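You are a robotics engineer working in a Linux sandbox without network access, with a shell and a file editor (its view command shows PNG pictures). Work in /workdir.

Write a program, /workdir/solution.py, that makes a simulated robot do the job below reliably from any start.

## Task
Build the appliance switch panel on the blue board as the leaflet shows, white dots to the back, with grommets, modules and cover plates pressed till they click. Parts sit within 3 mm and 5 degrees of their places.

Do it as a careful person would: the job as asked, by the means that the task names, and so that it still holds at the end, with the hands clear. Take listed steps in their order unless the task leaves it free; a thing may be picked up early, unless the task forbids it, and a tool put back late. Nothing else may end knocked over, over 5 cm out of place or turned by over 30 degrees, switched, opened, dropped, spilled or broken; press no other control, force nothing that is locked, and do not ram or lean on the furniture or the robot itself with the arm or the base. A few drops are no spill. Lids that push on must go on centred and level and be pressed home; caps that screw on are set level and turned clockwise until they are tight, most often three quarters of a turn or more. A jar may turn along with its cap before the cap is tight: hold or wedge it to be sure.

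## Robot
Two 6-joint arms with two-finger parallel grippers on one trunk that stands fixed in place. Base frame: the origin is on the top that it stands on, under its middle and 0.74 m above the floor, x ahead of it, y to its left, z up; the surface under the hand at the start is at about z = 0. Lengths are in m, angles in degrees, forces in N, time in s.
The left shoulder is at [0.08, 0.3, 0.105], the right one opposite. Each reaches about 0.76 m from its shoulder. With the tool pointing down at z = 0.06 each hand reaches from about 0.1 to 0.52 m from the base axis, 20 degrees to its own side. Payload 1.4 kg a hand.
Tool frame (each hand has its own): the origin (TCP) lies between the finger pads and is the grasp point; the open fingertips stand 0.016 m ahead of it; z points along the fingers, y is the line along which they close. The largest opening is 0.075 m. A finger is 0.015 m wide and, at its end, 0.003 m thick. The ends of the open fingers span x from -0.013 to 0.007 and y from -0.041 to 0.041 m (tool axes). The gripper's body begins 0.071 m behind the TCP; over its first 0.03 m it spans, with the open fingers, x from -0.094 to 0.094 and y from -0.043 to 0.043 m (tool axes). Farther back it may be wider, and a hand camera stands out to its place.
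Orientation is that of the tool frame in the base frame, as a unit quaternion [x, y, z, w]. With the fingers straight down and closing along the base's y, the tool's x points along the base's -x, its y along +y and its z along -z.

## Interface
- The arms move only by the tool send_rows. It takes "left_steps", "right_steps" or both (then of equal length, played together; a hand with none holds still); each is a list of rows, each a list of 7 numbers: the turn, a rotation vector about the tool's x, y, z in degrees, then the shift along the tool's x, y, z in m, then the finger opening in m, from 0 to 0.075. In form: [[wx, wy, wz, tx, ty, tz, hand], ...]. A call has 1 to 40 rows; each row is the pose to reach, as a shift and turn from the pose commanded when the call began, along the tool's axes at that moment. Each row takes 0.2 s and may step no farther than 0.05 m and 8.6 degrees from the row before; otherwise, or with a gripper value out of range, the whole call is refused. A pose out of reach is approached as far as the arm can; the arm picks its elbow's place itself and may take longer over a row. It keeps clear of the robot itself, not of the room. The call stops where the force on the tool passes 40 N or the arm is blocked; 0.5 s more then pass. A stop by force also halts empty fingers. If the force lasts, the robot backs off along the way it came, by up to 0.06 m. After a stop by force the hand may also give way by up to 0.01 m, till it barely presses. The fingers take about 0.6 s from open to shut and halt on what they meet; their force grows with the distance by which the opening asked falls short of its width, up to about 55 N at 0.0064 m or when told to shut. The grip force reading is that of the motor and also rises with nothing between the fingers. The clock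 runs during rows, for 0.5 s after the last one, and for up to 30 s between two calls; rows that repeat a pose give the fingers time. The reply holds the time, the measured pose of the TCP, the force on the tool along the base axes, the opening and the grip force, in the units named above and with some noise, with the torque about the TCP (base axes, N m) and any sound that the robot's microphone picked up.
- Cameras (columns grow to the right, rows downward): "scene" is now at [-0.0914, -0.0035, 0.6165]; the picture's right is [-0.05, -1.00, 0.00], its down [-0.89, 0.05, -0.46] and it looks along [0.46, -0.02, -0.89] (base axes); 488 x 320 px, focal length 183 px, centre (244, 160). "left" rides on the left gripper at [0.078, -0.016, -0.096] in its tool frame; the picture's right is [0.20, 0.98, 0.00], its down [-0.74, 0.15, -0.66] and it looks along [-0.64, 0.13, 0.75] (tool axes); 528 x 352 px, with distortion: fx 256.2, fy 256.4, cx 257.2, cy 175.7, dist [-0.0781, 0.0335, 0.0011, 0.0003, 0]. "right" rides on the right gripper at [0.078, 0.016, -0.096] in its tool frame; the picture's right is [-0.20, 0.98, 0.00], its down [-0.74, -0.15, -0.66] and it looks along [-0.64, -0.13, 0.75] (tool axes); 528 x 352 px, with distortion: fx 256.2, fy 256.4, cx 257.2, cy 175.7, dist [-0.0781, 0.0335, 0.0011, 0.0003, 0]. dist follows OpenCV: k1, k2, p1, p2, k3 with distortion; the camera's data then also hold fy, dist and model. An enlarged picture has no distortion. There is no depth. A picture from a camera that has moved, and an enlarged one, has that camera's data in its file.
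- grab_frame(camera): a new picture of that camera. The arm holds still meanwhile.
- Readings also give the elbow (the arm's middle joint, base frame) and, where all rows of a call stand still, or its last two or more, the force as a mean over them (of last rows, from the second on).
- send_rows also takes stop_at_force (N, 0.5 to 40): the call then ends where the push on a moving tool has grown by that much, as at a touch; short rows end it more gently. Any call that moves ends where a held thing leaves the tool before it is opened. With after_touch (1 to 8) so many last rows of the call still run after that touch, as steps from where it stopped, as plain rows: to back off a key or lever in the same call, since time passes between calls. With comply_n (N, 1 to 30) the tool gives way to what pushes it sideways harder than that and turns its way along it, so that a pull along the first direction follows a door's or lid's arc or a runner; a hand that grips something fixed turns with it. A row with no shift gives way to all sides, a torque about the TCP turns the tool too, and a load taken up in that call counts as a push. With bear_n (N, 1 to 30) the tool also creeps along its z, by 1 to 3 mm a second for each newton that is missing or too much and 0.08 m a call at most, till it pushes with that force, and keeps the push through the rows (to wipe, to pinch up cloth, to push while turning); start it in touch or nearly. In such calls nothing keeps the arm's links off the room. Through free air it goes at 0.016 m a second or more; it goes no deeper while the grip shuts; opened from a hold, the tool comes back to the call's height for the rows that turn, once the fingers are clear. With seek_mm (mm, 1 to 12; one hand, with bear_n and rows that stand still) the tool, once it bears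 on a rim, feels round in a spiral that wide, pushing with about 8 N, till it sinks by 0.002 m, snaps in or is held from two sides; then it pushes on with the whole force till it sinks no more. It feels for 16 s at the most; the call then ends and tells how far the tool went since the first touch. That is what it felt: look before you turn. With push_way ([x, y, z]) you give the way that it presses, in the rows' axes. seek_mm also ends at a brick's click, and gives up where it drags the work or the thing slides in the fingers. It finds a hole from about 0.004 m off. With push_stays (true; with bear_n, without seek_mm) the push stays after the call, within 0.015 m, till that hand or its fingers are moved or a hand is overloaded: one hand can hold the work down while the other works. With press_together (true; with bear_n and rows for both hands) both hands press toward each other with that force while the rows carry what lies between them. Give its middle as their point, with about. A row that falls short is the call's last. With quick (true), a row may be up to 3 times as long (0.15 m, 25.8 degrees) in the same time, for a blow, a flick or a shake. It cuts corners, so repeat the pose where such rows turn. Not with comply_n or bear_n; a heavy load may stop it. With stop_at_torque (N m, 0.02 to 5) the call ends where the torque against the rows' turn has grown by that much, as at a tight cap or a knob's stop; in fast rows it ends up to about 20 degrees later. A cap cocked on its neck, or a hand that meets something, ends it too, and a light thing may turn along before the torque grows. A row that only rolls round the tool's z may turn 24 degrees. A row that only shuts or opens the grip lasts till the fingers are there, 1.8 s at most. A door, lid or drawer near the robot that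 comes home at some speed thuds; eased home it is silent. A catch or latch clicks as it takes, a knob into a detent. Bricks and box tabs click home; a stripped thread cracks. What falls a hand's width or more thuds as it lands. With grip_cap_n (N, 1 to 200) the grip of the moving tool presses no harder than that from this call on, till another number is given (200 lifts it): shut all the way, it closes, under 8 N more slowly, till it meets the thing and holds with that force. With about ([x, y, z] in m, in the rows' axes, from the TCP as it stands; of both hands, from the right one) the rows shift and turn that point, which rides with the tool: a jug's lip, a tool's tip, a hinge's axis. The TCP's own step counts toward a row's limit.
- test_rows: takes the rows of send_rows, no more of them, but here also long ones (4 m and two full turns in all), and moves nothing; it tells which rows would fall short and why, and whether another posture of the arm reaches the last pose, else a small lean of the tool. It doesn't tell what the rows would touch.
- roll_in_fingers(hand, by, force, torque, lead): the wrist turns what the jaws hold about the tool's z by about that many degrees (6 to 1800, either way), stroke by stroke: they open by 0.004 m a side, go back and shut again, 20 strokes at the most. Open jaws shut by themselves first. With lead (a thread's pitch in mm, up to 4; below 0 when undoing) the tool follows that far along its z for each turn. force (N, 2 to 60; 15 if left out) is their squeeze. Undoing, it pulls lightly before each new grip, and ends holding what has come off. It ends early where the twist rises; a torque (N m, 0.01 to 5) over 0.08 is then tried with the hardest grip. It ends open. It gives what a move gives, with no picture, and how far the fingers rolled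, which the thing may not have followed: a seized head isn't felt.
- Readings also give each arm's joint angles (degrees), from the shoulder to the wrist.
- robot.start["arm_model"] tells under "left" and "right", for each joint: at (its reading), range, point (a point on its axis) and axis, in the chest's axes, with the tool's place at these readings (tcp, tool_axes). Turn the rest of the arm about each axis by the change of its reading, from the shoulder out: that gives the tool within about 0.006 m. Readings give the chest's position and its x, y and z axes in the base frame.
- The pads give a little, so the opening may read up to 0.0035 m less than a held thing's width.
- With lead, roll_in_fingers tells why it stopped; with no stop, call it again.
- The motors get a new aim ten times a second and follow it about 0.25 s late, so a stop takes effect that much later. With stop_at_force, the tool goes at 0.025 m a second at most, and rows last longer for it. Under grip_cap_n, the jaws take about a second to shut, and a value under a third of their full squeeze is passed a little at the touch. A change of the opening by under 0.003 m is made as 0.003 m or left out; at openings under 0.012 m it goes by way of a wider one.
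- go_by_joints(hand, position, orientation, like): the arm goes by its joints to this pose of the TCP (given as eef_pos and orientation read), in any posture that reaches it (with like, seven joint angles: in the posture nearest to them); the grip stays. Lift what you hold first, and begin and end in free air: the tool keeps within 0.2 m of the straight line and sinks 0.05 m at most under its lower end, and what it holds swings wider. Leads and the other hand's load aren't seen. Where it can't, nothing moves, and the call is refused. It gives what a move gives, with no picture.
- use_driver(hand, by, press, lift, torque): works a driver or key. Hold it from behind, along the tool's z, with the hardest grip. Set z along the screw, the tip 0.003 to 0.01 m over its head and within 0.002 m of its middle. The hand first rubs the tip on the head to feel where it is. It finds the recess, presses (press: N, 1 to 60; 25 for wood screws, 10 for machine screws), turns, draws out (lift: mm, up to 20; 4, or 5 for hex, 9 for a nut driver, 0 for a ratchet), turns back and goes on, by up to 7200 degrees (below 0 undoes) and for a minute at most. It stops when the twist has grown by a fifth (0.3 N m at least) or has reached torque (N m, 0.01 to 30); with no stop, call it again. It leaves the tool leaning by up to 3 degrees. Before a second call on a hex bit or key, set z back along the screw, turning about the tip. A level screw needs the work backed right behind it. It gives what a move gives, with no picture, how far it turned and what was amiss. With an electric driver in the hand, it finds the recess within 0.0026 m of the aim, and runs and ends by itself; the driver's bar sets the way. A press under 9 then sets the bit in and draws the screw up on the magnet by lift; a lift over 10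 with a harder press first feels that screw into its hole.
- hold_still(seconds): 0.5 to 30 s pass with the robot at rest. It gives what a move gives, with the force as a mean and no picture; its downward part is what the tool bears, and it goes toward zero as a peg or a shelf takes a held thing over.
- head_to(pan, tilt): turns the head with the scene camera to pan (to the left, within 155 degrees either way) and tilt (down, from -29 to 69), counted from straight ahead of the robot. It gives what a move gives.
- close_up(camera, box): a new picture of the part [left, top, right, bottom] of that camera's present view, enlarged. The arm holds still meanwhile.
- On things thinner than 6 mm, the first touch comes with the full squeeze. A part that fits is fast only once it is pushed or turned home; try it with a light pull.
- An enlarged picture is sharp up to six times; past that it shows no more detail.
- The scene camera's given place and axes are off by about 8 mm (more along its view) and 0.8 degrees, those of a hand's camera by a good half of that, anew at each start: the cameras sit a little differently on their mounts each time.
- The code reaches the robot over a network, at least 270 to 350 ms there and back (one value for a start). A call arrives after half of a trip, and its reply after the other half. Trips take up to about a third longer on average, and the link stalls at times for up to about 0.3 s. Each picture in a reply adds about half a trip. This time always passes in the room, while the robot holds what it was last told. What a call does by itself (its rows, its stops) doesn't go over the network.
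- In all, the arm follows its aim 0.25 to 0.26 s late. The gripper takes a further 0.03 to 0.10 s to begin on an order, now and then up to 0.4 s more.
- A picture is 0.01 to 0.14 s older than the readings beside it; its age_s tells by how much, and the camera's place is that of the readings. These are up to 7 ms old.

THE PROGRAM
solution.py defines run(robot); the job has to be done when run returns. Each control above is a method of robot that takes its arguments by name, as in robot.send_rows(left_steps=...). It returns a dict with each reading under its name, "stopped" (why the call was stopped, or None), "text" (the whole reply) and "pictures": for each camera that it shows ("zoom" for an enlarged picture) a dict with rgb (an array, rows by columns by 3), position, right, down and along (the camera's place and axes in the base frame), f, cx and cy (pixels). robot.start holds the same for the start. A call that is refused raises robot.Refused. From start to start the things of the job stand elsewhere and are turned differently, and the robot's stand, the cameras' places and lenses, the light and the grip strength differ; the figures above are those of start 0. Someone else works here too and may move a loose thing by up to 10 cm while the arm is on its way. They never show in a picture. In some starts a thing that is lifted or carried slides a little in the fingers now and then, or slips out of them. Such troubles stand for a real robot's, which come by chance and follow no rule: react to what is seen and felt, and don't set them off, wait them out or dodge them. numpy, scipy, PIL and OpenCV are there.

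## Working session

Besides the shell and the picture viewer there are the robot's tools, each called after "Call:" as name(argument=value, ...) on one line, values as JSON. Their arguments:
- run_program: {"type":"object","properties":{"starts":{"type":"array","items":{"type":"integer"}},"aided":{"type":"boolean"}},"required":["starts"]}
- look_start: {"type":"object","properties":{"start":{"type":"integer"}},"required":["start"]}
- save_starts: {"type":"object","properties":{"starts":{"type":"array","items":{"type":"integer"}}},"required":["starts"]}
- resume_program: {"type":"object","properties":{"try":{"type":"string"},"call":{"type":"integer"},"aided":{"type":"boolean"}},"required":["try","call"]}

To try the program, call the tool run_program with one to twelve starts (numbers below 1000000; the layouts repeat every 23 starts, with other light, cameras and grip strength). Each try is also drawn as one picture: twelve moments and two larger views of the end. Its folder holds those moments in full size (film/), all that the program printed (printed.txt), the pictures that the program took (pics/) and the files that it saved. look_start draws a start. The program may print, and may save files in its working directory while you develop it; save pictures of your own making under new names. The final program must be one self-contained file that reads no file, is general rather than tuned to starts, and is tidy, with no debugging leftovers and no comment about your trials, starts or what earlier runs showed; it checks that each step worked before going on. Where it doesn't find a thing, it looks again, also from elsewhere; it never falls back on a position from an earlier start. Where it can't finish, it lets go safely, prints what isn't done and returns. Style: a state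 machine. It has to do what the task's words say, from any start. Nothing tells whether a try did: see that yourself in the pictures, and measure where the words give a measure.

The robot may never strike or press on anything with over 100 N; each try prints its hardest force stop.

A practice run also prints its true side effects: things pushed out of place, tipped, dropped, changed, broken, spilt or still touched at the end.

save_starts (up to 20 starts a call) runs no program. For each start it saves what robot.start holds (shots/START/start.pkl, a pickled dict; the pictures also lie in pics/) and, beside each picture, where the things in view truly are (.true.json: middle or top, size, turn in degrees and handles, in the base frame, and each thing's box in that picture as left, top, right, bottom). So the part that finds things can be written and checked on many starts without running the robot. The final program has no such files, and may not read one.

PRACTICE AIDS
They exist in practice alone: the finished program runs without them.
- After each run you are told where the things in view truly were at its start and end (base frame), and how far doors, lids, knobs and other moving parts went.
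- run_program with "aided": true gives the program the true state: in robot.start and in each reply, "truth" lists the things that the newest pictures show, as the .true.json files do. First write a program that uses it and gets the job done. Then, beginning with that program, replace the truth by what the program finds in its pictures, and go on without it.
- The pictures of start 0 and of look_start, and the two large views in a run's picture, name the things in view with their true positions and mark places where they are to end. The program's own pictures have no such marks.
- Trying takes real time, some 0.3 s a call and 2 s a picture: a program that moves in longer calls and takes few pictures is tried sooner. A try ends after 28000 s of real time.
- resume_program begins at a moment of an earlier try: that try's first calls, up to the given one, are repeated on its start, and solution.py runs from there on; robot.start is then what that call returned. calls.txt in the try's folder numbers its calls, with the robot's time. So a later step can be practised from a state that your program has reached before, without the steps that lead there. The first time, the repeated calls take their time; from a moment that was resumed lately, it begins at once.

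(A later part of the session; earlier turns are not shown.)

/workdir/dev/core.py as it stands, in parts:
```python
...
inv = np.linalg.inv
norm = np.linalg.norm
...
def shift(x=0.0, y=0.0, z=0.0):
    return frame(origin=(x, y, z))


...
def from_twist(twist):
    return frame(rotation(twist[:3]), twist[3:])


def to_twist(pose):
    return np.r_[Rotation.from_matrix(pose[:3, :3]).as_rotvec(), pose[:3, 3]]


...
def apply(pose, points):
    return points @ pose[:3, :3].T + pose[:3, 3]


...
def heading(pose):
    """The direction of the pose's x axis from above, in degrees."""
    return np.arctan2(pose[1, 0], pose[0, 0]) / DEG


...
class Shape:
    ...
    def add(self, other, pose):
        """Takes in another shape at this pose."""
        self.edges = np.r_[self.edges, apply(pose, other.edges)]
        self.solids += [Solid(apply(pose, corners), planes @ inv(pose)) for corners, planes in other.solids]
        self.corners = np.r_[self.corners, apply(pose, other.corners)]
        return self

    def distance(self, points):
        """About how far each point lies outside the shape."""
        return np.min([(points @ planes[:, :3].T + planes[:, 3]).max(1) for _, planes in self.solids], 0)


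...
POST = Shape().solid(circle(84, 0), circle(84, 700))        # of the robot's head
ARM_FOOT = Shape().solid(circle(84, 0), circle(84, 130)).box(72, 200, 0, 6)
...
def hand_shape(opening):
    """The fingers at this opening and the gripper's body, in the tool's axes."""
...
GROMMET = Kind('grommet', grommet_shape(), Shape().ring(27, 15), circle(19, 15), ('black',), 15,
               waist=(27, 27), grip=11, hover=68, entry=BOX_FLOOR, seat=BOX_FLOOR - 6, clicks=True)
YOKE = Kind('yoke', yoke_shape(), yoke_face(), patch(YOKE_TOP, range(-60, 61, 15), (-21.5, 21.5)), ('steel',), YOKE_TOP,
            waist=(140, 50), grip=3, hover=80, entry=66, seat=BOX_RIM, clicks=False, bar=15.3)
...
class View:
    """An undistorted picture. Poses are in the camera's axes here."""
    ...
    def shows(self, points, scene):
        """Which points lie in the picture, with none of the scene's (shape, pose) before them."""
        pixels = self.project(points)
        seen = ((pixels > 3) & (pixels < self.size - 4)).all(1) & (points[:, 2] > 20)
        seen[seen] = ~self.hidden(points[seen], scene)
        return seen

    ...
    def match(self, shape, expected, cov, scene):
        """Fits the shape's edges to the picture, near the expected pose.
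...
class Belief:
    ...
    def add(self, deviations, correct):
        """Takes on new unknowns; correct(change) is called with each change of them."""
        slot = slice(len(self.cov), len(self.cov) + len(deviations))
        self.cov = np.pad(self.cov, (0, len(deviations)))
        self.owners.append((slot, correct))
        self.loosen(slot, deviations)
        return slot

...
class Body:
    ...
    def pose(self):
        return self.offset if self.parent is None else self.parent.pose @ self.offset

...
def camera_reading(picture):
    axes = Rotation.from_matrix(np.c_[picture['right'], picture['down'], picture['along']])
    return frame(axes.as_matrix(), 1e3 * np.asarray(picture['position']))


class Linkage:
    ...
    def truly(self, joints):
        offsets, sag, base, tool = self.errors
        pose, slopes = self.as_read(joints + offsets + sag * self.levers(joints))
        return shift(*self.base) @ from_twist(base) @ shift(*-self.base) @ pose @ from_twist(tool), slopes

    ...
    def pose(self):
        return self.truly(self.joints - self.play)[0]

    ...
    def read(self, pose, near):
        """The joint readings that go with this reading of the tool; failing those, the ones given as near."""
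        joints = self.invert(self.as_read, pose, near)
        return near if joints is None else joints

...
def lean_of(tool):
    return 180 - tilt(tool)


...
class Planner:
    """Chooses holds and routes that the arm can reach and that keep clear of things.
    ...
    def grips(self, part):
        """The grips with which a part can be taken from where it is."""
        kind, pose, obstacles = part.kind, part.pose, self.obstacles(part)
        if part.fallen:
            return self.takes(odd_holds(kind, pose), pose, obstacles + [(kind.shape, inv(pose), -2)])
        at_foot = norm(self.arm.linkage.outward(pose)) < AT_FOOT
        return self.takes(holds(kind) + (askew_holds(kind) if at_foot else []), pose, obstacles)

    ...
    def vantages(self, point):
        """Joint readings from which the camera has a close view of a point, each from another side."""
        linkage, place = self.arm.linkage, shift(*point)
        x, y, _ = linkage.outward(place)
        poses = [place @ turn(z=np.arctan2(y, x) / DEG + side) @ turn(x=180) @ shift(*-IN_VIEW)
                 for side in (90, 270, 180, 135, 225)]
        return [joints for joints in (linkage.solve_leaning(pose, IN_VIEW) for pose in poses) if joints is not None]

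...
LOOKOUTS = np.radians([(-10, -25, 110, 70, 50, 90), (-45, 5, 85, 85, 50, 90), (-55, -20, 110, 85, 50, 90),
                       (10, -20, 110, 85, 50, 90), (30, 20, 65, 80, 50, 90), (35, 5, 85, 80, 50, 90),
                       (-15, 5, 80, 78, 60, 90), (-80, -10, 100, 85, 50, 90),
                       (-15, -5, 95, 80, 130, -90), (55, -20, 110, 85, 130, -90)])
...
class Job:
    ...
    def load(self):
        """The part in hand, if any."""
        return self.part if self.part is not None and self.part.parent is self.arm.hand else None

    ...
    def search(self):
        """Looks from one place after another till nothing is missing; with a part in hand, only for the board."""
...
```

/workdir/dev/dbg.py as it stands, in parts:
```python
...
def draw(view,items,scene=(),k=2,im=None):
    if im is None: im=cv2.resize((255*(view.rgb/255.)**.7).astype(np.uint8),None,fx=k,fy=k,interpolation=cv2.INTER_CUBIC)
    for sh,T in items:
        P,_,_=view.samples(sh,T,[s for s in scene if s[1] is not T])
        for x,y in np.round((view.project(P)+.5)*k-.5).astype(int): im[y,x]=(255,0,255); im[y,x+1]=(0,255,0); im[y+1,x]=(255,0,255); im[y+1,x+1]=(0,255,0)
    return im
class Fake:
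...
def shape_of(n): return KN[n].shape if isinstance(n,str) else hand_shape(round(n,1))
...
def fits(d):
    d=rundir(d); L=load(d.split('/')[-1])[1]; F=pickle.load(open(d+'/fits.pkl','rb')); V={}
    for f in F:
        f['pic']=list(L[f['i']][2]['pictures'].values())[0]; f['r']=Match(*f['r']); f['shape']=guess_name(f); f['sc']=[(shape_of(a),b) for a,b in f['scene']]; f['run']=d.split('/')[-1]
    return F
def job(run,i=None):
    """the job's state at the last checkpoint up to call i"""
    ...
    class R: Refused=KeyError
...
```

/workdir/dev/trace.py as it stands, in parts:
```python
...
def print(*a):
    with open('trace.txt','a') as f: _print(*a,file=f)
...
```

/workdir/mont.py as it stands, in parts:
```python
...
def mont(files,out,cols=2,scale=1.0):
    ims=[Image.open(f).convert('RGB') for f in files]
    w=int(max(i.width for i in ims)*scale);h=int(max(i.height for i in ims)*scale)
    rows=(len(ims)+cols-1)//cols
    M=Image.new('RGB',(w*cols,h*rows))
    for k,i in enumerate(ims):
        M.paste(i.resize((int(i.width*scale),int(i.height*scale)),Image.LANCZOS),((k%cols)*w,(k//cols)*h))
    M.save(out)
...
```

View /workdir/runs/048_start220/film.png

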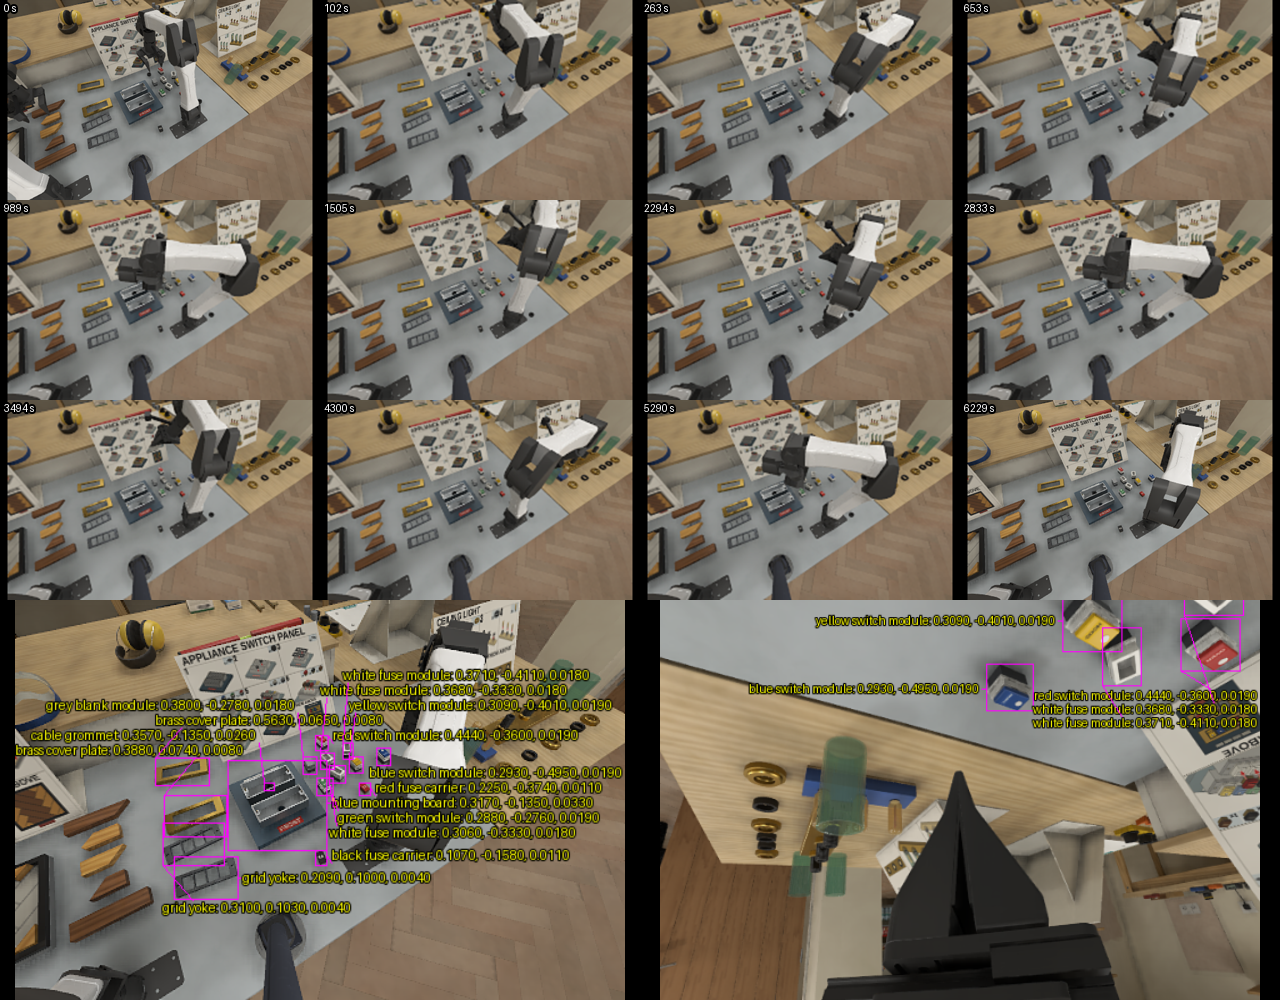

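```bash
cd /workdir/dev; export OMP_NUM_THREADS=1; python3 sh.py 048:220 4 0.6 174:202; cat > reach.py <<'E'
from dbg import *
J=job('048:220',174); a=J.fitter; W=J.world
print('limits',np.degrees(a.linkage.limits).round().tolist(),'base',a.linkage.base)
a.allows=lambda p:True; a.grip=lambda o:None
g=[t for t in W.things if t.kind is GROMMET and not t.found][0]
P=Planner(a,W)
for y in range(-600,-19,40):
    row=[]
    for x in (0,20,40,60,80,110):
        p=np.array([x,y,8.]); n=0
        for lo in LOOKOUTS:
            cam=a.linkage.truly(lo)[0]@a.camera.offset; q=apply(inv(cam),p[None])
            sc=[(hand_shape(0),inv(a.camera.offset)),(ARM_FOOT,inv(cam)@shift(*a.linkage.base)),(POST,inv(cam))]
            n+=int(a.lens.shows(q,sc)[0])
        g.parent,g.offset,g.fallen=None,shift(x,y),False
        gr=next(iter(P.grips(g)),None)
        row.append('L%d V%d G%s'%(n,len(P.vantages(p)),'--' if gr is None else '%2d'%lean_of(gr.hold)))
    print(y,' | '.join(row))
E
time python3 reach.py
```

```text
18
limits [[-148.0, 173.0], [-88.0, 118.0], [30.0, 175.0], [-88.0, 88.0], [2.0, 178.0], [-118.0, 118.0]] base [  59.8 -300.1    0. ]
-600 L0 V5 G19 | L0 V5 G19 | L1 V5 G19 | L1 V5 G 0 | L1 V5 G 0 | L1 V5 G 0
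-560 L1 V5 G 0 | L1 V5 G 0 | L1 V5 G 0 | L1 V5 G 0 | L1 V5 G 0 | L1 V5 G 0
-520 L0 V5 G 0 | L1 V5 G 0 | L1 V5 G 0 | L1 V5 G 0 | L1 V5 G 0 | L1 V5 G 0
-480 L0 V5 G 0 | L0 V5 G 0 | L1 V5 G 0 | L1 V5 G 0 | L1 V5 G 0 | L1 V5 G 0
-440 L0 V3 G 0 | L0 V1 G 0 | L0 V0 G 0 | L1 V0 G 0 | L1 V0 G 0 | L1 V2 G 0
-400 L0 V0 G 0 | L0 V0 G 0 | L1 V0 G 0 | L2 V0 G 0 | L4 V0 G 0 | L5 V0 G 0
-360 L0 V0 G19 | L1 V0 G19 | L3 V0 G19 | L4 V0 G19 | L5 V0 G19 | L5 V0 G19
-320 L0 V0 G19 | L0 V0 G-- | L0 V0 G-- | L0 V0 G-- | L0 V0 G-- | L8 V0 G19
-280 L2 V0 G19 | L1 V0 G44 | L0 V0 G-- | L0 V0 G-- | L0 V0 G-- | L9 V0 G20
-240 L2 V0 G19 | L2 V0 G19 | L5 V0 G19 | L6 V0 G19 | L7 V0 G19 | L8 V0 G10
-200 L4 V0 G 0 | L4 V0 G 0 | L4 V0 G 0 | L6 V0 G 0 | L7 V0 G 0 | L8 V0 G 0
-160 L3 V3 G 0 | L3 V1 G 0 | L4 V0 G 0 | L5 V0 G 0 | L7 V0 G 0 | L7 V3 G 0
-120 L4 V5 G 0 | L4 V5 G 0 | L4 V5 G 0 | L5 V5 G 0 | L6 V5 G 0 | L7 V5 G 0
-80 L2 V5 G10 | L3 V5 G19 | L4 V5 G19 | L4 V5 G 0 | L4 V5 G 0 | L5 V5 G 0
-40 L0 V5 G-- | L3 V5 G-- | L3 V5 G-- | L3 V5 G36 | L3 V5 G30 | L5 V5 G 0
real	1m46.596s
user	1m46.411s
sys	0m0.055s
```

View /workdir/pics/m.png

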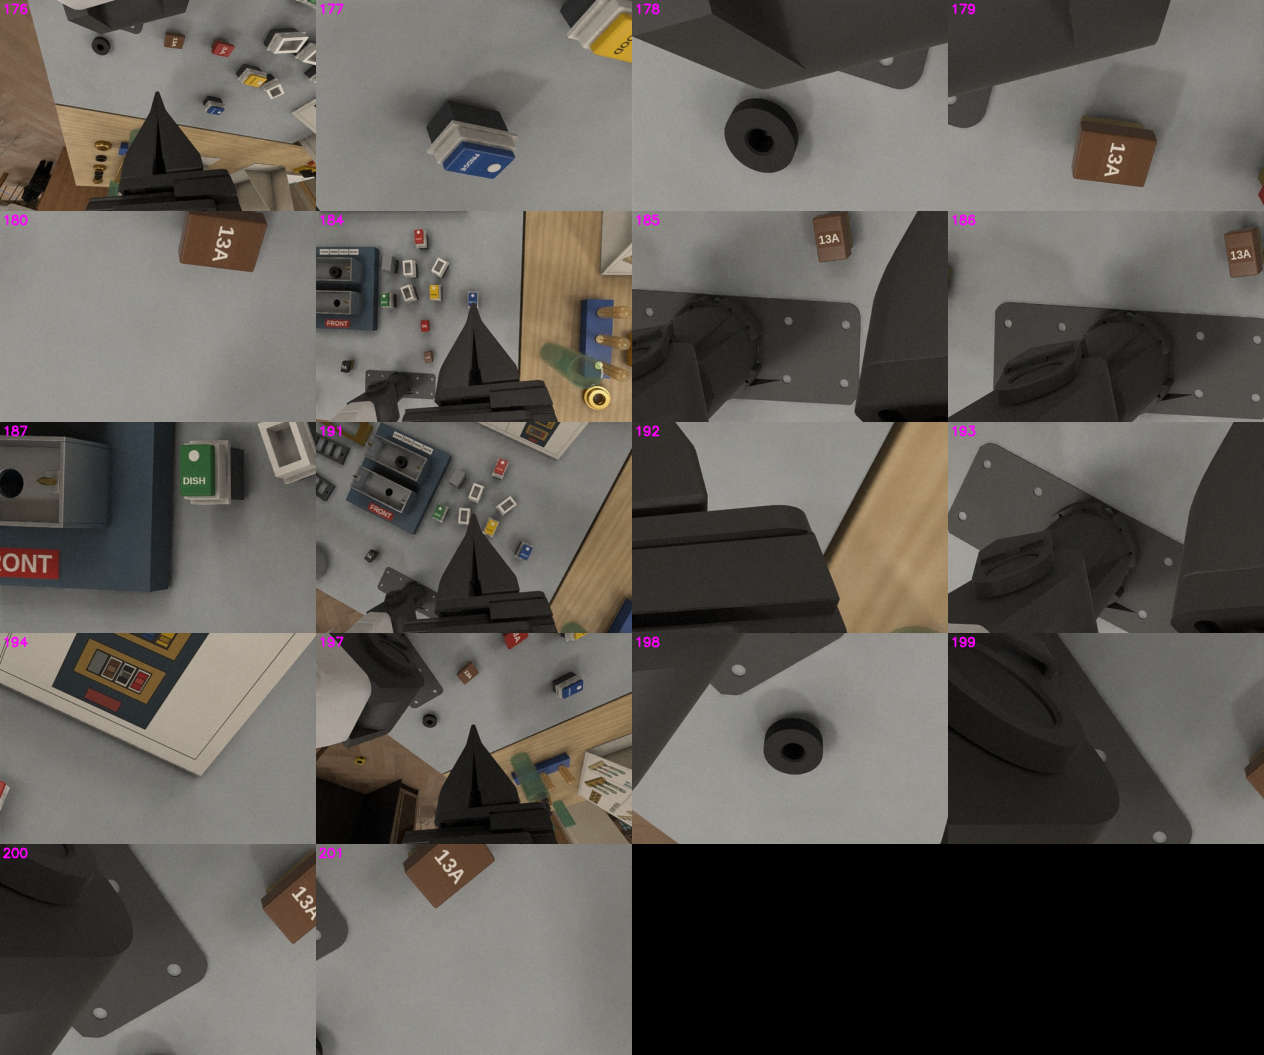

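```bash
cd /workdir/dev; cat > mv.py <<'E'
import glob,re,numpy as np
seen=set()
for f in sorted(glob.glob('/workdir/runs/0[234]*/trace.txt')):
    L=open(f).read().split('\n'); last=None; flag=False; st=f.split('/')[-2].split('start')[1]
    for l in L:
        m=re.search(r'\[(\d+) t\d+\] approach (\w+ \w+) at \[(.*?)\]',l)
        if m:
            p=np.array(m[3].split(),float)
            if flag and last and last[0]==m[2] and 15<np.linalg.norm(p-last[1])<125 and (st,m[2]) not in seen:
                seen.add((st,m[2])); print(st,m[2],last[1][:2].astype(int),(p-last[1])[:2].astype(int),end='; ')
            last=(m[2],p); flag=False
        if l.startswith('APPROACH') and 'not where' in l: flag=True
E
python3 mv.py; echo; grep -v "^     " ../runs/048_start207/trace.txt | grep -v "align\|insert\|press\|release\|heard\|\] check\|choose\|grasp \|carry" | cut -c1-130 | head -60; grep -B8 -A1 "CHECK" ../runs/048_start207/trace.txt | cut -c1-130|head -30
```

```text
1 steel yoke [289  59] [24 64]; 13 brown carrier [ 142 -386] [-7 85]; 14 blue switch [ 419 -448] [ 70 -25]; 13 brass cover [365  59] [-22  65]; 2 black grommet [ 127 -416] [-46 -45]; 2 brass cover [330  90] [-4 62]; 1 grey blank [ 374 -295] [50 19]; 18 black grommet [ 218 -396] [-54 -43]; 27 grey blank [ 381 -281] [ 17 -74]; 28 grey blank [ 384 -272] [68 11]; 38 steel yoke [301  97] [32 53]; 40 steel yoke [271 157] [-58 -15]; 41 yellow switch [ 298 -340] [-86  24]; 7 white fuse [ 174 -342] [-20 -95]; 47 white fuse [ 306 -294] [-56   7]; 49 brown carrier [212 236] [22  1]; 52 steel yoke [246 104] [51  7]; 57 blue switch [ 431 -466] [95 -1]; 65 white fuse [ 386 -492] [ 58 -86]; 104 steel yoke [145  84] [31 71]; 107 black grommet [ 190 -441] [-49 -20]; 108 steel yoke [108  37] [  1 -88]; 62 grey blank [ 388 -288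] [ 97 -20]; 119 steel yoke [306  59] [-93  31]; 120 white fuse [ 299 -318] [-31  53]; 126 black grommet [ 154 -471] [ 31 -64]; 129 black grommet [ 127 -455] [-24 -97]; 131 steel yoke [ 214 -473] [14 71]; 139 white fuse [ 361 -485] [53 46]; 153 black grommet [ 479 -204] [  0 -70]; 154 brown carrier [ 132 -360] [ 19 -89]; 147 black grommet [ 181 -490] [-77  -3]; 151 steel yoke [211 100] [-89  19]; 156 yellow switch [ 300 -338] [-27 -59]; 180 red carrier [ 210 -557] [-15 -58]; 20 black grommet [ 205 -452] [-81  40]; 20 steel yoke [285  90] [-7 26]; 21 red carrier [ 236 -361] [-24  64]; 44 steel yoke [ 179 -513] [-49 -16]; 207 black grommet [ 495 -189] [-19 -76]; 221 red carrier [ 161 -335] [59 26]; 
[0 t0] prepare 
[2 t7] search 
   missing ['steel yoke']
[402 t272] approach black grommet at [ 117. -365.   -0.] side -45 lean 37 RELAY
[416 t304] set_down 
[427 t321] search 
   missing ['steel yoke']
[494 t399] approach black grommet at [ 210. -484.    0.] side 0 lean 0
[532 t473] approach black grommet at [ 495. -189.   -0.] side 119 lean 0
APPROACH: the black grommet is not where it was
[537 t478] recover 
[538 t480] search 
   missing ['steel yoke']
[594 t569] approach black grommet at [ 476. -265.   -0.] side 29 lean 0
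[631 t634] approach steel yoke at [125.   7.   0.] side 0 lean 0
[674 t695] hunt 
L681 1.52 t90 @276,-116,97
L688 1.66 t86 @430,-193,46
L696 -
L703 1.59 t1 @282,118,4
L710 2.04 t4 1.92 t5 @282,117,8
L720 2.17 t1 @282,118,4
[722 t782] search 
   missing []
[722 t782] approach steel yoke at [282. 118.   0.] side 0 lean 6
[756 t847] approach red switch at [ 396. -343.   -0.] side 0 lean 0
[795 t911] approach green switch at [ 287. -282.    0.] side 0 lean 0
[835 t972] approach blue switch at [ 469. -418.    0.] side 0 lean 0
[884 t1051] approach yellow switch at [ 280. -396.    0.] side 0 lean 0
GRASP: the fingers have missed the yellow switch
[895 t1067] recover 
[896 t1068] search 
   missing []
[896 t1068] approach yellow switch at [ 280. -396.    0.] side 180 lean 0
[938 t1138] approach grey blank at [ 400. -276.   -0.] side 0 lean 0
[977 t1202] approach white fuse at [ 331. -346.   -0.] side 0 lean 0
[1018 t1267] approach white fuse at [ 321. -491.    0.] side 0 lean 10
[1058 t1332] approach white fuse at [ 367. -427.   -0.] side 0 lean 0
[1232 t1529] approach brown carrier at [ 152. -267.   -0.] side 0 lean 19 RELAY
[1248 t1553] set_down 
[1257 t1567] search 
   missing []
[1257 t1567] approach brown carrier at [ 181. -121.    0.] side -90 lean 0
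[1303 t1628] approach black carrier at [ 145. -199.   -0.] side -90 lean 0
[1338 t1677] approach red carrier at [ 222. -283.   -0.] side 0 lean 0
[1373 t1726] approach brass cover at [402.  80.  -0.] side 0 lean 18
[1421 t1798] approach brass cover at [493. 123.  -0.] side 0 lean 36 RELAY
[1452 t1851] set_down 
[1460 t1863] search 
   missing []
[1460 t1863] approach brass cover at [300.  89.   0.] side 0 lean 6
INSERT: the brass cover has jammed
[1485 t1896] recover 
[1486 t1899] search 
   missing []
[1512 t1940] finish 
```

```bash
cd /workdir/dev; export OMP_NUM_THREADS=1; cat > cov.py <<'E'
from dbg import *
J=job('048:220',174); a=J.fitter; W=J.world
xs=np.arange(0,661,30); ys=np.arange(-630,281,35)
G=np.array([(x,y,10.) for y in ys for x in xs])
def sees(lo):
    cam=a.linkage.truly(lo)[0]@a.camera.offset; ok=np.ones(len(G),bool)
    sc=[(hand_shape(0),inv(a.camera.offset)),(ARM_FOOT,inv(cam)@shift(*a.linkage.base)),(POST,inv(cam))]
    for d in ((18,0,0),(-18,0,0),(0,18,0),(0,-18,0)):
        q=apply(inv(cam),G+d); ok&=a.lens.shows(q,sc)&(norm(q,axis=1)<450)
    return ok
def show(N):
    for y,row in zip(ys,N.reshape(len(ys),-1)): print('%5d '%y+' '.join(str(min(n,9)) if n else '.' for n in row))
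if __name__=='__main__':
    show(sum(sees(lo).astype(int) for lo in LOOKOUTS))
    for lo in LOOKOUTS: print(np.degrees(lo).round(),a.linkage.truly(lo)[0][:3,3].round(),sees(lo).sum())
E
python3 cov.py
```

```text
 -630 . . . . 1 2 2 2 2 2 2 2 3 3 3 . . . . . . . .
 -595 . . 1 1 1 1 2 2 3 3 3 3 4 4 3 3 1 1 . . . . .
 -560 . 1 1 1 1 1 1 2 3 3 3 3 4 4 4 4 1 1 1 . . . .
 -525 . . 1 1 1 1 1 1 2 3 3 2 2 3 4 4 2 1 1 . . . .
 -490 . . 1 1 1 1 1 2 2 3 3 2 2 3 3 4 2 1 1 1 . . .
 -455 . . 1 1 1 1 2 3 3 3 4 3 2 3 3 3 2 2 1 1 . . .
 -420 . . . 1 2 3 3 3 3 4 3 3 3 2 3 3 2 3 1 1 . . .
 -385 . . . 3 3 4 4 4 5 5 4 4 3 3 4 2 2 3 2 2 . . .
 -350 . . . 2 3 3 4 5 5 5 4 5 5 4 3 3 2 3 2 2 . . .
 -315 . . . . 4 5 6 7 6 5 5 5 5 4 4 3 3 2 2 2 1 . .
 -280 . . . . 3 3 4 6 6 6 4 4 4 5 4 5 4 3 2 1 1 . .
 -245 1 1 . 4 4 3 4 4 5 5 5 4 5 5 5 5 3 3 1 1 1 . .
 -210 1 1 1 3 4 4 5 4 3 3 4 5 5 5 5 6 2 2 1 1 1 . .
 -175 1 1 1 3 3 4 3 5 4 4 5 4 5 4 5 4 2 2 1 1 1 . .
 -140 1 1 2 3 3 4 4 5 4 5 5 5 4 4 4 4 2 1 1 1 . . .
 -105 1 2 2 2 3 4 4 3 3 4 4 4 4 4 4 4 2 . . . . . .
  -70 1 2 2 2 4 4 4 4 3 4 4 4 4 3 3 2 . . . . . . .
  -35 . . 2 2 3 4 4 4 3 3 4 3 3 3 2 1 . . . . . . .
    0 . . . 2 3 4 4 4 3 3 4 3 3 2 2 1 . 1 . . . . .
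   35 . . 2 2 3 3 3 3 2 3 3 3 2 2 1 1 1 1 . . . . .
   70 . 1 1 2 3 3 3 3 3 3 3 3 2 2 2 1 1 1 . . . . .
  105 . 1 1 1 2 2 2 2 2 2 2 2 2 2 2 1 1 . . . . . .
  140 . . 1 1 1 2 2 2 2 2 2 2 2 2 1 1 . . . . . . .
  175 . . . 1 1 1 2 2 2 2 2 2 2 1 1 . . . . . . . .
  210 . . . . . . 1 1 2 2 1 1 1 . . . . . . . . . .
  245 . . . . . . . . . . . . . . . . . . . . . . .
  280 . . . . . . . . . . . . . . . . . . . . . . .
[-10. -25. 110.  70.  50.  90.] [ 297. -203.  270.] 94
[-45.   5.  85.  85.  50.  90.] [ 368. -418.  257.] 111
[-55. -20. 110.  85.  50.  90.] [ 278. -377.  242.] 127
[ 10. -20. 110.  85.  50.  90.] [ 220. -131.  242.] 121
[30. 20. 65. 80. 50. 90.] [330.  15. 267.] 101
[35.  5. 85. 80. 50. 90.] [239.  -6. 258.] 111
[-15.   5.  80.  78.  60.  90.] [ 414. -274.  264.] 114
[-80. -10. 100.  85.  50.  90.] [ 233. -507.  253.] 97
[-15.  -5.  95.  80. 130. -90.] [ 283. -507.  258.] 95
[ 55. -20. 110.  85. 130. -90.] [ 280. -225.  242.] 123
```

```bash
cd /workdir/dev; export OMP_NUM_THREADS=1; cat > cov2.py <<'E'
from cov import *
import glob,re,json
# where parts have stood (first approach places in traces)
P=[]
for f in glob.glob('/workdir/runs/04*/chk.pkl'):
    try: K=job(f.split('/')[-2],200)
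    except Exception: continue
    P+=[t.pose[:2,3] for t in K.world.things[2:] if t.found and t.parent is None]
    try: K=job(f.split('/')[-2],100); P+=[t.pose[:2,3] for t in K.world.things[2:] if t.found and t.parent is None]
    except Exception: pass
P=np.array(P); d=norm(G[:,None,:2]-P[None],axis=2)
Wt=((d>45)&(d<105)).sum(1)/len(P)*100
Wt*=(ARM_FOOT.distance(G-a.linkage.base-(0,0,7))>12)&(POST.distance(G)>12)
pickle.dump(Wt,open('wt.pkl','wb'))
N=sum(sees(lo).astype(int) for lo in LOOKOUTS)
cost=lambda N:(Wt*np.array([1,.25,.05,0])[N.clip(0,3)]).sum()
C=[np.radians((j,)+p+w) for j in range(-140,121,10) for p in ((-20,110,85),(5,85,85),(20,65,80),(-5,95,80),(30,50,80),(25,60,60)) for w in ((50,90),(130,-90),(90,0),(70,45),(110,-45),(90,90),(90,-90))]
S=[sees(c).astype(int) for c in C]
print('cost',cost(N),'unseen',Wt[N==0].sum()/Wt.sum())
for k in range(4):
    o=np.argsort([cost(N+s) for s in S])
    for i in o[:3]: print('  ',np.degrees(C[i]).round(),a.linkage.truly(C[i])[0][:3,3].round(),round(cost(N+S[i]),2))
    N=N+S[o[0]]; print('cost',cost(N),'unseen',Wt[N==0].sum()/Wt.sum())
for y,row,w in zip(ys,N.reshape(len(ys),-1),Wt.reshape(len(ys),-1)): print('%5d '%y+' '.join((str(min(n,9)) if n else '#') if u>0 else '.' for n,u in zip(row,w)))
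E
time python3 cov2.py; cat > yk.py <<'E'
from dbg import *
st,L=load('048:207')
for f in fits('048:207'):
    if f['shape']=='yoke' and f['i']<330:
        print(f['i'],f['by'],'%.2f %.2f'%(f['r'].support,f['r'].share),(camera_reading(f['pic'])@f['r'].pose)[:3,3].round(),round(heading(camera_reading(f['pic'])@f['r'].pose)))
E
python3 yk.py | head -40
```

```text
cost 208.94053315105947 unseen 0.049296887343972196
   [40. 25. 60. 60. 70. 45.] [365.  64. 227.] 107.32
   [40. 30. 50. 80. 90.  0.] [384. -31. 196.] 108.14
   [50. 30. 50. 80. 90.  0.] [332.  21. 195.] 112.25
cost 107.31715652768284 unseen 0.010691525780797387
   [40. 30. 50. 80. 90.  0.] [384. -31. 196.] 75.1
   [30. 25. 60. 60. 70. 45.] [423.   5. 228.] 76.52
   [50. 30. 50. 80. 90.  0.] [332.  21. 195.] 76.6
cost 75.10252904989747 unseen 0.008558487386106284
   [ 10. -20. 110.  85. 130. -90.] [ 268. -405.  241.] 52.87
   [  0. -20. 110.  85. 130. -90.] [ 246. -440.  241.] 55.1
   [ 20. -20. 110.  85. 130. -90.] [ 283. -367.  242.] 55.25
cost 52.87081339712918 unseen 0.006030441881287197
   [30. 25. 60. 60. 70. 45.] [423.   5. 228.] 39.81
   [40. 25. 60. 60. 90.  0.] [420.  -1. 204.] 40.04
   [50. 25. 60. 60. 90.  0.] [363.  58. 203.] 40.24
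cost 39.81203007518796 unseen 0.003186390688365724
 -630 . . . . . . . 2 2 2 2 2 3 3 3 # # # . . . . .
 -595 . . . . . . 3 3 4 4 4 4 5 5 4 3 . 1 # . . . .
 -560 . . 2 2 2 2 2 3 4 4 4 4 5 5 5 5 1 1 1 . . . .
 -525 . 1 2 2 2 2 2 2 3 4 4 3 3 4 5 5 2 1 1 . . . .
 -490 . 1 2 2 2 2 2 3 3 4 4 3 3 4 4 5 3 1 1 1 . . .
 -455 . 1 2 2 2 2 3 4 4 4 5 4 3 4 4 4 3 2 1 1 # . .
 -420 . 1 1 2 3 4 4 4 4 5 3 3 4 3 4 4 3 3 1 1 # . .
 -385 . . . . 4 5 5 5 6 5 4 4 4 4 5 3 3 3 2 2 . . .
 -350 . . . . 4 4 5 6 5 5 4 5 5 5 4 4 3 3 2 2 . . .
 -315 . . . . 5 6 7 7 6 5 5 5 5 5 5 4 3 2 2 2 1 . .
 -280 . . . . 4 4 5 6 6 6 4 4 4 5 5 6 4 3 2 1 1 . .
 -245 . . . . 4 3 4 4 5 5 5 4 5 5 5 5 3 3 1 1 1 . .
 -210 1 . . . 4 4 5 4 3 3 4 5 5 5 5 6 2 2 2 2 2 . .
 -175 . 1 1 3 3 4 3 5 4 4 5 4 5 4 5 4 2 4 3 3 3 . .
 -140 . 1 2 3 3 4 4 5 4 5 5 5 4 4 4 4 4 3 4 3 . . .
 -105 . 2 2 2 3 4 4 3 3 4 4 4 4 4 4 5 5 3 3 2 . . .
  -70 . 2 2 2 4 4 4 4 3 4 4 4 4 3 4 5 3 3 3 3 . . .
  -35 . . 2 2 3 4 4 4 3 3 4 3 3 5 5 4 3 3 3 3 2 . .
    0 . . # 2 3 4 4 4 3 3 4 3 4 3 5 4 3 4 3 3 2 2 .
   35 . . 2 2 3 3 3 3 2 3 3 3 3 4 4 4 4 4 3 3 2 1 #
   70 . 1 1 2 3 3 3 3 3 3 3 3 4 4 4 4 4 4 3 3 2 1 #
  105 . 1 1 1 2 2 2 2 2 2 2 2 3 4 4 3 4 3 3 3 1 # #
  140 . . 1 1 1 2 2 2 2 2 2 3 3 4 3 3 3 3 3 2 1 # .
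  175 . . . 1 1 1 2 2 2 2 2 3 3 3 3 2 2 3 2 1 # . .
  210 . . . . . # 1 1 2 2 2 2 2 1 2 2 1 2 1 . . . .
  245 . . . . . . # # # # 1 1 1 1 1 . . . . . . . .
  280 . . . . . . . . . . . . . . . . . . . . . . .
8 candidates<discover 0.79 1.00 [132.   4. -14.] -107
8 candidates<discover 0.53 1.00 [139.  33. -19.] -107
8 candidates<discover 0.53 1.00 [124. -23. -14.] -107
10 identify<discover 0.84 1.00 [132.   5. -15.] -108
23 fit<review 0.83 0.15 [126.  -2. -22.] -107
36 fit<review 0.79 0.69 [126.  -1. -20.] -107
44 fit<review 0.75 1.00 [128.  11.  -8.] -107
49 fit<review 0.76 1.00 [132.  11. -10.] -107
49 candidates<discover 0.61 1.00 [291. 123.  -4.] -112
49 candidates<discover 0.47 1.00 [302. 154. -19.] -112
49 candidates<discover 0.47 1.00 [283. 104. -14.] -111
52 identify<discover 0.51 1.00 [290. 127. -10.] -112
53 identify<discover 0.42 1.00 [279. 104. -21.] -113
54 identify<discover 0.40 1.00 [298. 152. -20.] -112
58 fit<review 0.65 1.00 [129.  13.  -8.] -107
58 candidates<discover 0.66 1.00 [288. 125.   2.] -112
58 candidates<discover 0.49 1.00 [299. 152.  -1.] -112
58 candidates<discover 0.47 0.99 [278.  99.   3.] -113
59 identify<discover 0.54 1.00 [287. 128.  -4.] -112
60 identify<discover 0.38 1.00 [298. 147.   4.] -112
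61 identify<discover 0.36 0.99 [276. 103.  -6.] -112
65 fit<review 0.00 0.00 [129.  -1. -17.] -107
69 fit<review 0.72 0.07 [120.  -5. -24.] -107
69 candidates<discover 0.29 0.92 [ 161. -649.   -1.] -179
69 candidates<discover 0.25 1.00 [ 192. -650.   -2.] 179
69 candidates<discover 0.29 0.75 [ 136. -648.   -1.] -179
77 fit<review 0.00 0.00 [124. -10. -20.] -108
81 fit<review 0.00 0.00 [133.   6.  -9.] -107
real	0m2.321s
user	0m2.148s
sys	0m0.133s
```

```bash
cd /workdir/dev; export OMP_NUM_THREADS=1; cat > yk2.py <<'E'
from dbg import *
ims=[]
for f in fits('048:207'):
    if f['shape']=='yoke' and f['by'].startswith('identify') and f['i'] in (10,52,59) or f['shape']=='yoke' and f['by'].startswith('identify') and f['i']>700:
        v=View(f['pic']); ims.append(draw(v,[(YOKE.shape,f['r'].pose)],k=1) if len(ims)%2==0 else v.rgb); print(f['i'],f['r'].support)
mont(ims[:4],2,1)
import glob
S=[]
for d in sorted(glob.glob('/workdir/runs/04[458]_*')):
    for f in fits(d.split('/')[-1]):
        if f['shape']=='yoke' and f['by'].startswith('identify'): S.append(f['r'].support)
print(np.histogram(S,np.arange(.3,1,.05)))
E
python3 yk2.py
```

```text
10 0.8413116409832786
52 0.5148653285280184
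59 0.5389914715588084
721 0.8229443288580963
(array([10, 21, 24, 18, 29, 15,  1, 11, 10, 35, 37, 37,  3]), array([0.3 , 0.35, 0.4 , 0.45, 0.5 , 0.55, 0.6 , 0.65, 0.7 , 0.75, 0.8 , 0.85, 0.9 , 0.95]))
```

View /workdir/pics/m.png

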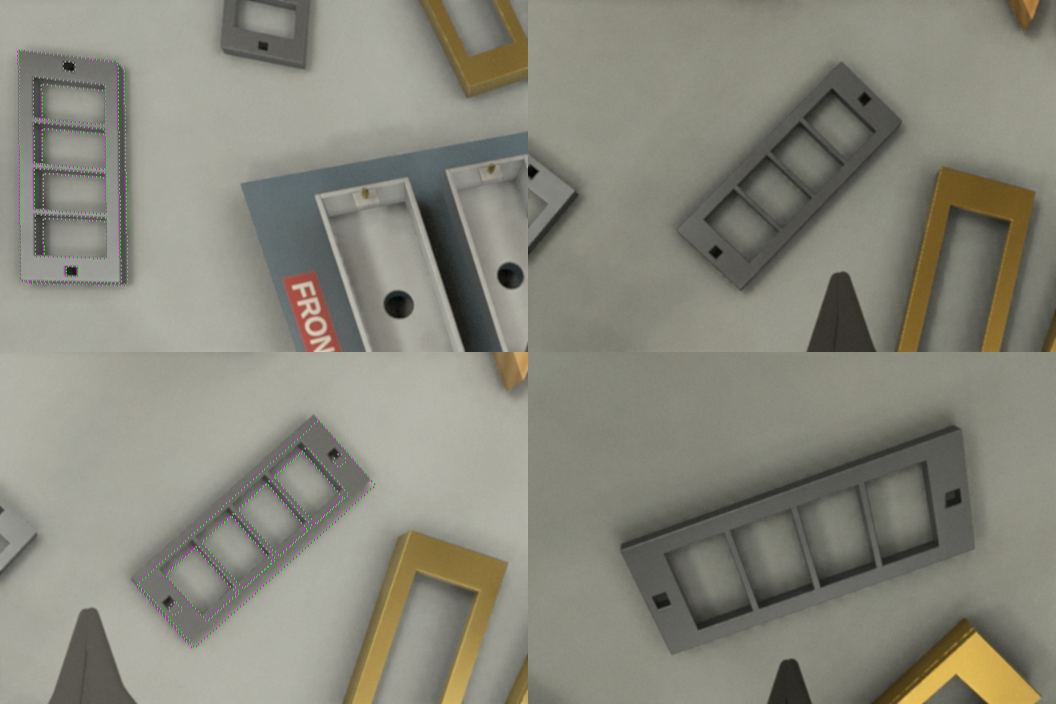

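```bash
cd /workdir/dev; export OMP_NUM_THREADS=1; cat > yk3.py <<'E'
from dbg import *
import glob
for d in sorted(glob.glob('/workdir/runs/04[458]_*')):
    run=d.split('/')[-1]; F=fits(run); out=[]
    good=[(f['shape'],(camera_reading(f['pic'])@f['r'].pose)[:3,3]) for f in F if f['by'].startswith('identify') and f['r'].support>.7 and f['i']<760]
    for f in F:
        if f['shape'] in('yoke','cover') and f['by'].startswith('identify') and .45<f['r'].support<.62 and f['r'].share>.75 and f['i']<300:
            v=View(f['pic']); sh=shape_of(f['shape']); m=f['r']; s=[m.support]
            for k in range(2):
                m2=v.match(sh,m.pose,f['cov'],f['sc']); s.append(m2.support); m=max(m,m2,key=lambda m:m.support)
            p=(camera_reading(f['pic'])@m.pose)[:3,3]
            dd=min([norm((p-q)[:2]) for n,q in good if n==f['shape']]+[999])
            out.append('%s%d %.2f>%.2f>%.2f d%d'%(f['shape'][0],f['i'],*s,dd))
    if out: print(run[2:].replace('_start',':'),' | '.join(out[:7]))
E
time python3 yk3.py
```

```text
4:145 y50 0.47>0.47>0.47 d28 | y51 0.49>0.49>0.49 d28
4:146 y53 0.52>0.53>0.67 d143
4:147 y11 0.54>0.54>0.54 d22 | y56 0.50>0.50>0.50 d27 | y57 0.50>0.50>0.50 d27
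4:148 y13 0.49>0.49>0.49 d23 | y53 0.51>0.51>0.51 d27 | y54 0.50>0.50>0.50 d27 | y55 0.48>0.48>0.48 d27
4:149 y12 0.45>0.46>0.46 d28 | y51 0.54>0.54>0.54 d28 | y52 0.54>0.54>0.54 d28 | y53 0.48>0.48>0.48 d56
4:150 y48 0.45>0.46>0.46 d27
4:151 y45 0.53>0.53>0.53 d27
4:161 y47 0.58>0.83>0.84 d3
5:20 y59 0.62>0.62>0.62 d27
5:22 y55 0.53>0.53>0.53 d18 | y56 0.54>0.55>0.55 d18
5:45 y10 0.56>0.55>0.55 d13 | y65 0.50>0.50>0.50 d28 | y66 0.50>0.50>0.50 d27
8:207 y52 0.51>0.52>0.55 d5 | y59 0.54>0.54>0.54 d3
8:213 y12 0.58>0.58>0.58 d28
8:214 y14 0.56>0.55>0.55 d23 | y15 0.57>0.56>0.56 d23 | y58 0.53>0.54>0.54 d27 | y59 0.54>0.54>0.54 d27 | y60 0.53>0.54>0.54 d27
8:215 y49 0.58>0.58>0.58 d27
8:216 y11 0.54>0.54>0.54 d24 | y53 0.50>0.49>0.49 d28 | y54 0.51>0.51>0.51 d28 | y55 0.51>0.51>0.52 d28
8:217 y11 0.49>0.49>0.49 d21 | y56 0.52>0.52>0.52 d27 | y57 0.52>0.52>0.52 d27
8:218 y12 0.50>0.50>0.50 d28 | y56 0.58>0.58>0.58 d28 | y57 0.58>0.58>0.58 d27 | y58 0.49>0.49>0.49 d56
8:219 y12 0.55>0.55>0.55 d28 | y51 0.54>0.53>0.53 d26
8:220 c46 0.52>0.52>0.52 d11 | y52 0.53>0.53>0.53 d28 | y53 0.53>0.53>0.53 d27 | y54 0.56>0.56>0.56 d27 | y55 0.56>0.56>0.56 d27 | y56 0.56>0.56>0.56 d27 | y58 0.46>0.45>0.45 d56
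8:221 y54 0.53>0.53>0.53 d27
real	0m10.492s
user	0m9.933s
sys	0m0.511s
```

```bash
cd /workdir/dev; export OMP_NUM_THREADS=1; cat > yk4.py <<'E'
from dbg import *
rng=np.random.default_rng(0)
for f in fits('048:207'):
    if f['shape']=='yoke' and f['by'].startswith('identify') and f['i'] in (52,59):
        v=View(f['pic']); R=[]
        for k in range(40):
            p=f['r'].pose@from_twist(np.linalg.cholesky(f['cov'])@rng.normal(size=6)*1.2)
            m=v.match(YOKE.shape,p,f['cov'],f['sc']); R.append(m)
        R.sort(key=lambda m:-m.support); print(f['i'],np.array([m.support for m in R[:40:3]]))
        print('  best from expected',to_twist(inv(f['pose'])@R[0].pose)*U,'got',to_twist(inv(f['pose'])@f['r'].pose)*U,'sd',np.sqrt(np.diag(f['cov']))*U)
        for k in (1.5,2,3): print('  cov x',k*k,'%.2f'%v.match(YOKE.shape,f['pose'],f['cov']*k*k,f['sc']).support,'%.2f'%v.match(YOKE.shape,f['r'].pose,f['cov']*k*k,f['sc']).support)
E
python3 yk4.py
```

```text
52 [0.72 0.58 0.57 0.55 0.53 0.53 0.52 0.51 0.51 0.5  0.49 0.46 0.43 0.26]
  best from expected [ 3.2  -0.03 -0.3  -0.17 -6.59  1.07] got [-6.16  1.98 -0.04 -2.1  -2.77 -6.31] sd [ 2.5   2.5   4.    4.73  4.35 12.09]
  cov x 2.25 0.51 0.53
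  cov x 4 0.52 0.51
  cov x 9 0.52 0.56
59 [0.66 0.66 0.66 0.54 0.54 0.53 0.52 0.49 0.47 0.46 0.44 0.42 0.37 0.26]
  best from expected [-2.17  0.48  0.21 -1.18 -7.01 -2.94] got [-1.75  1.67  0.37 -2.23 -2.77 -5.96] sd [ 2.5   2.5   4.    5.68  4.01 11.58]
  cov x 2.25 0.54 0.54
  cov x 4 0.66 0.53
  cov x 9 0.66 0.66
```

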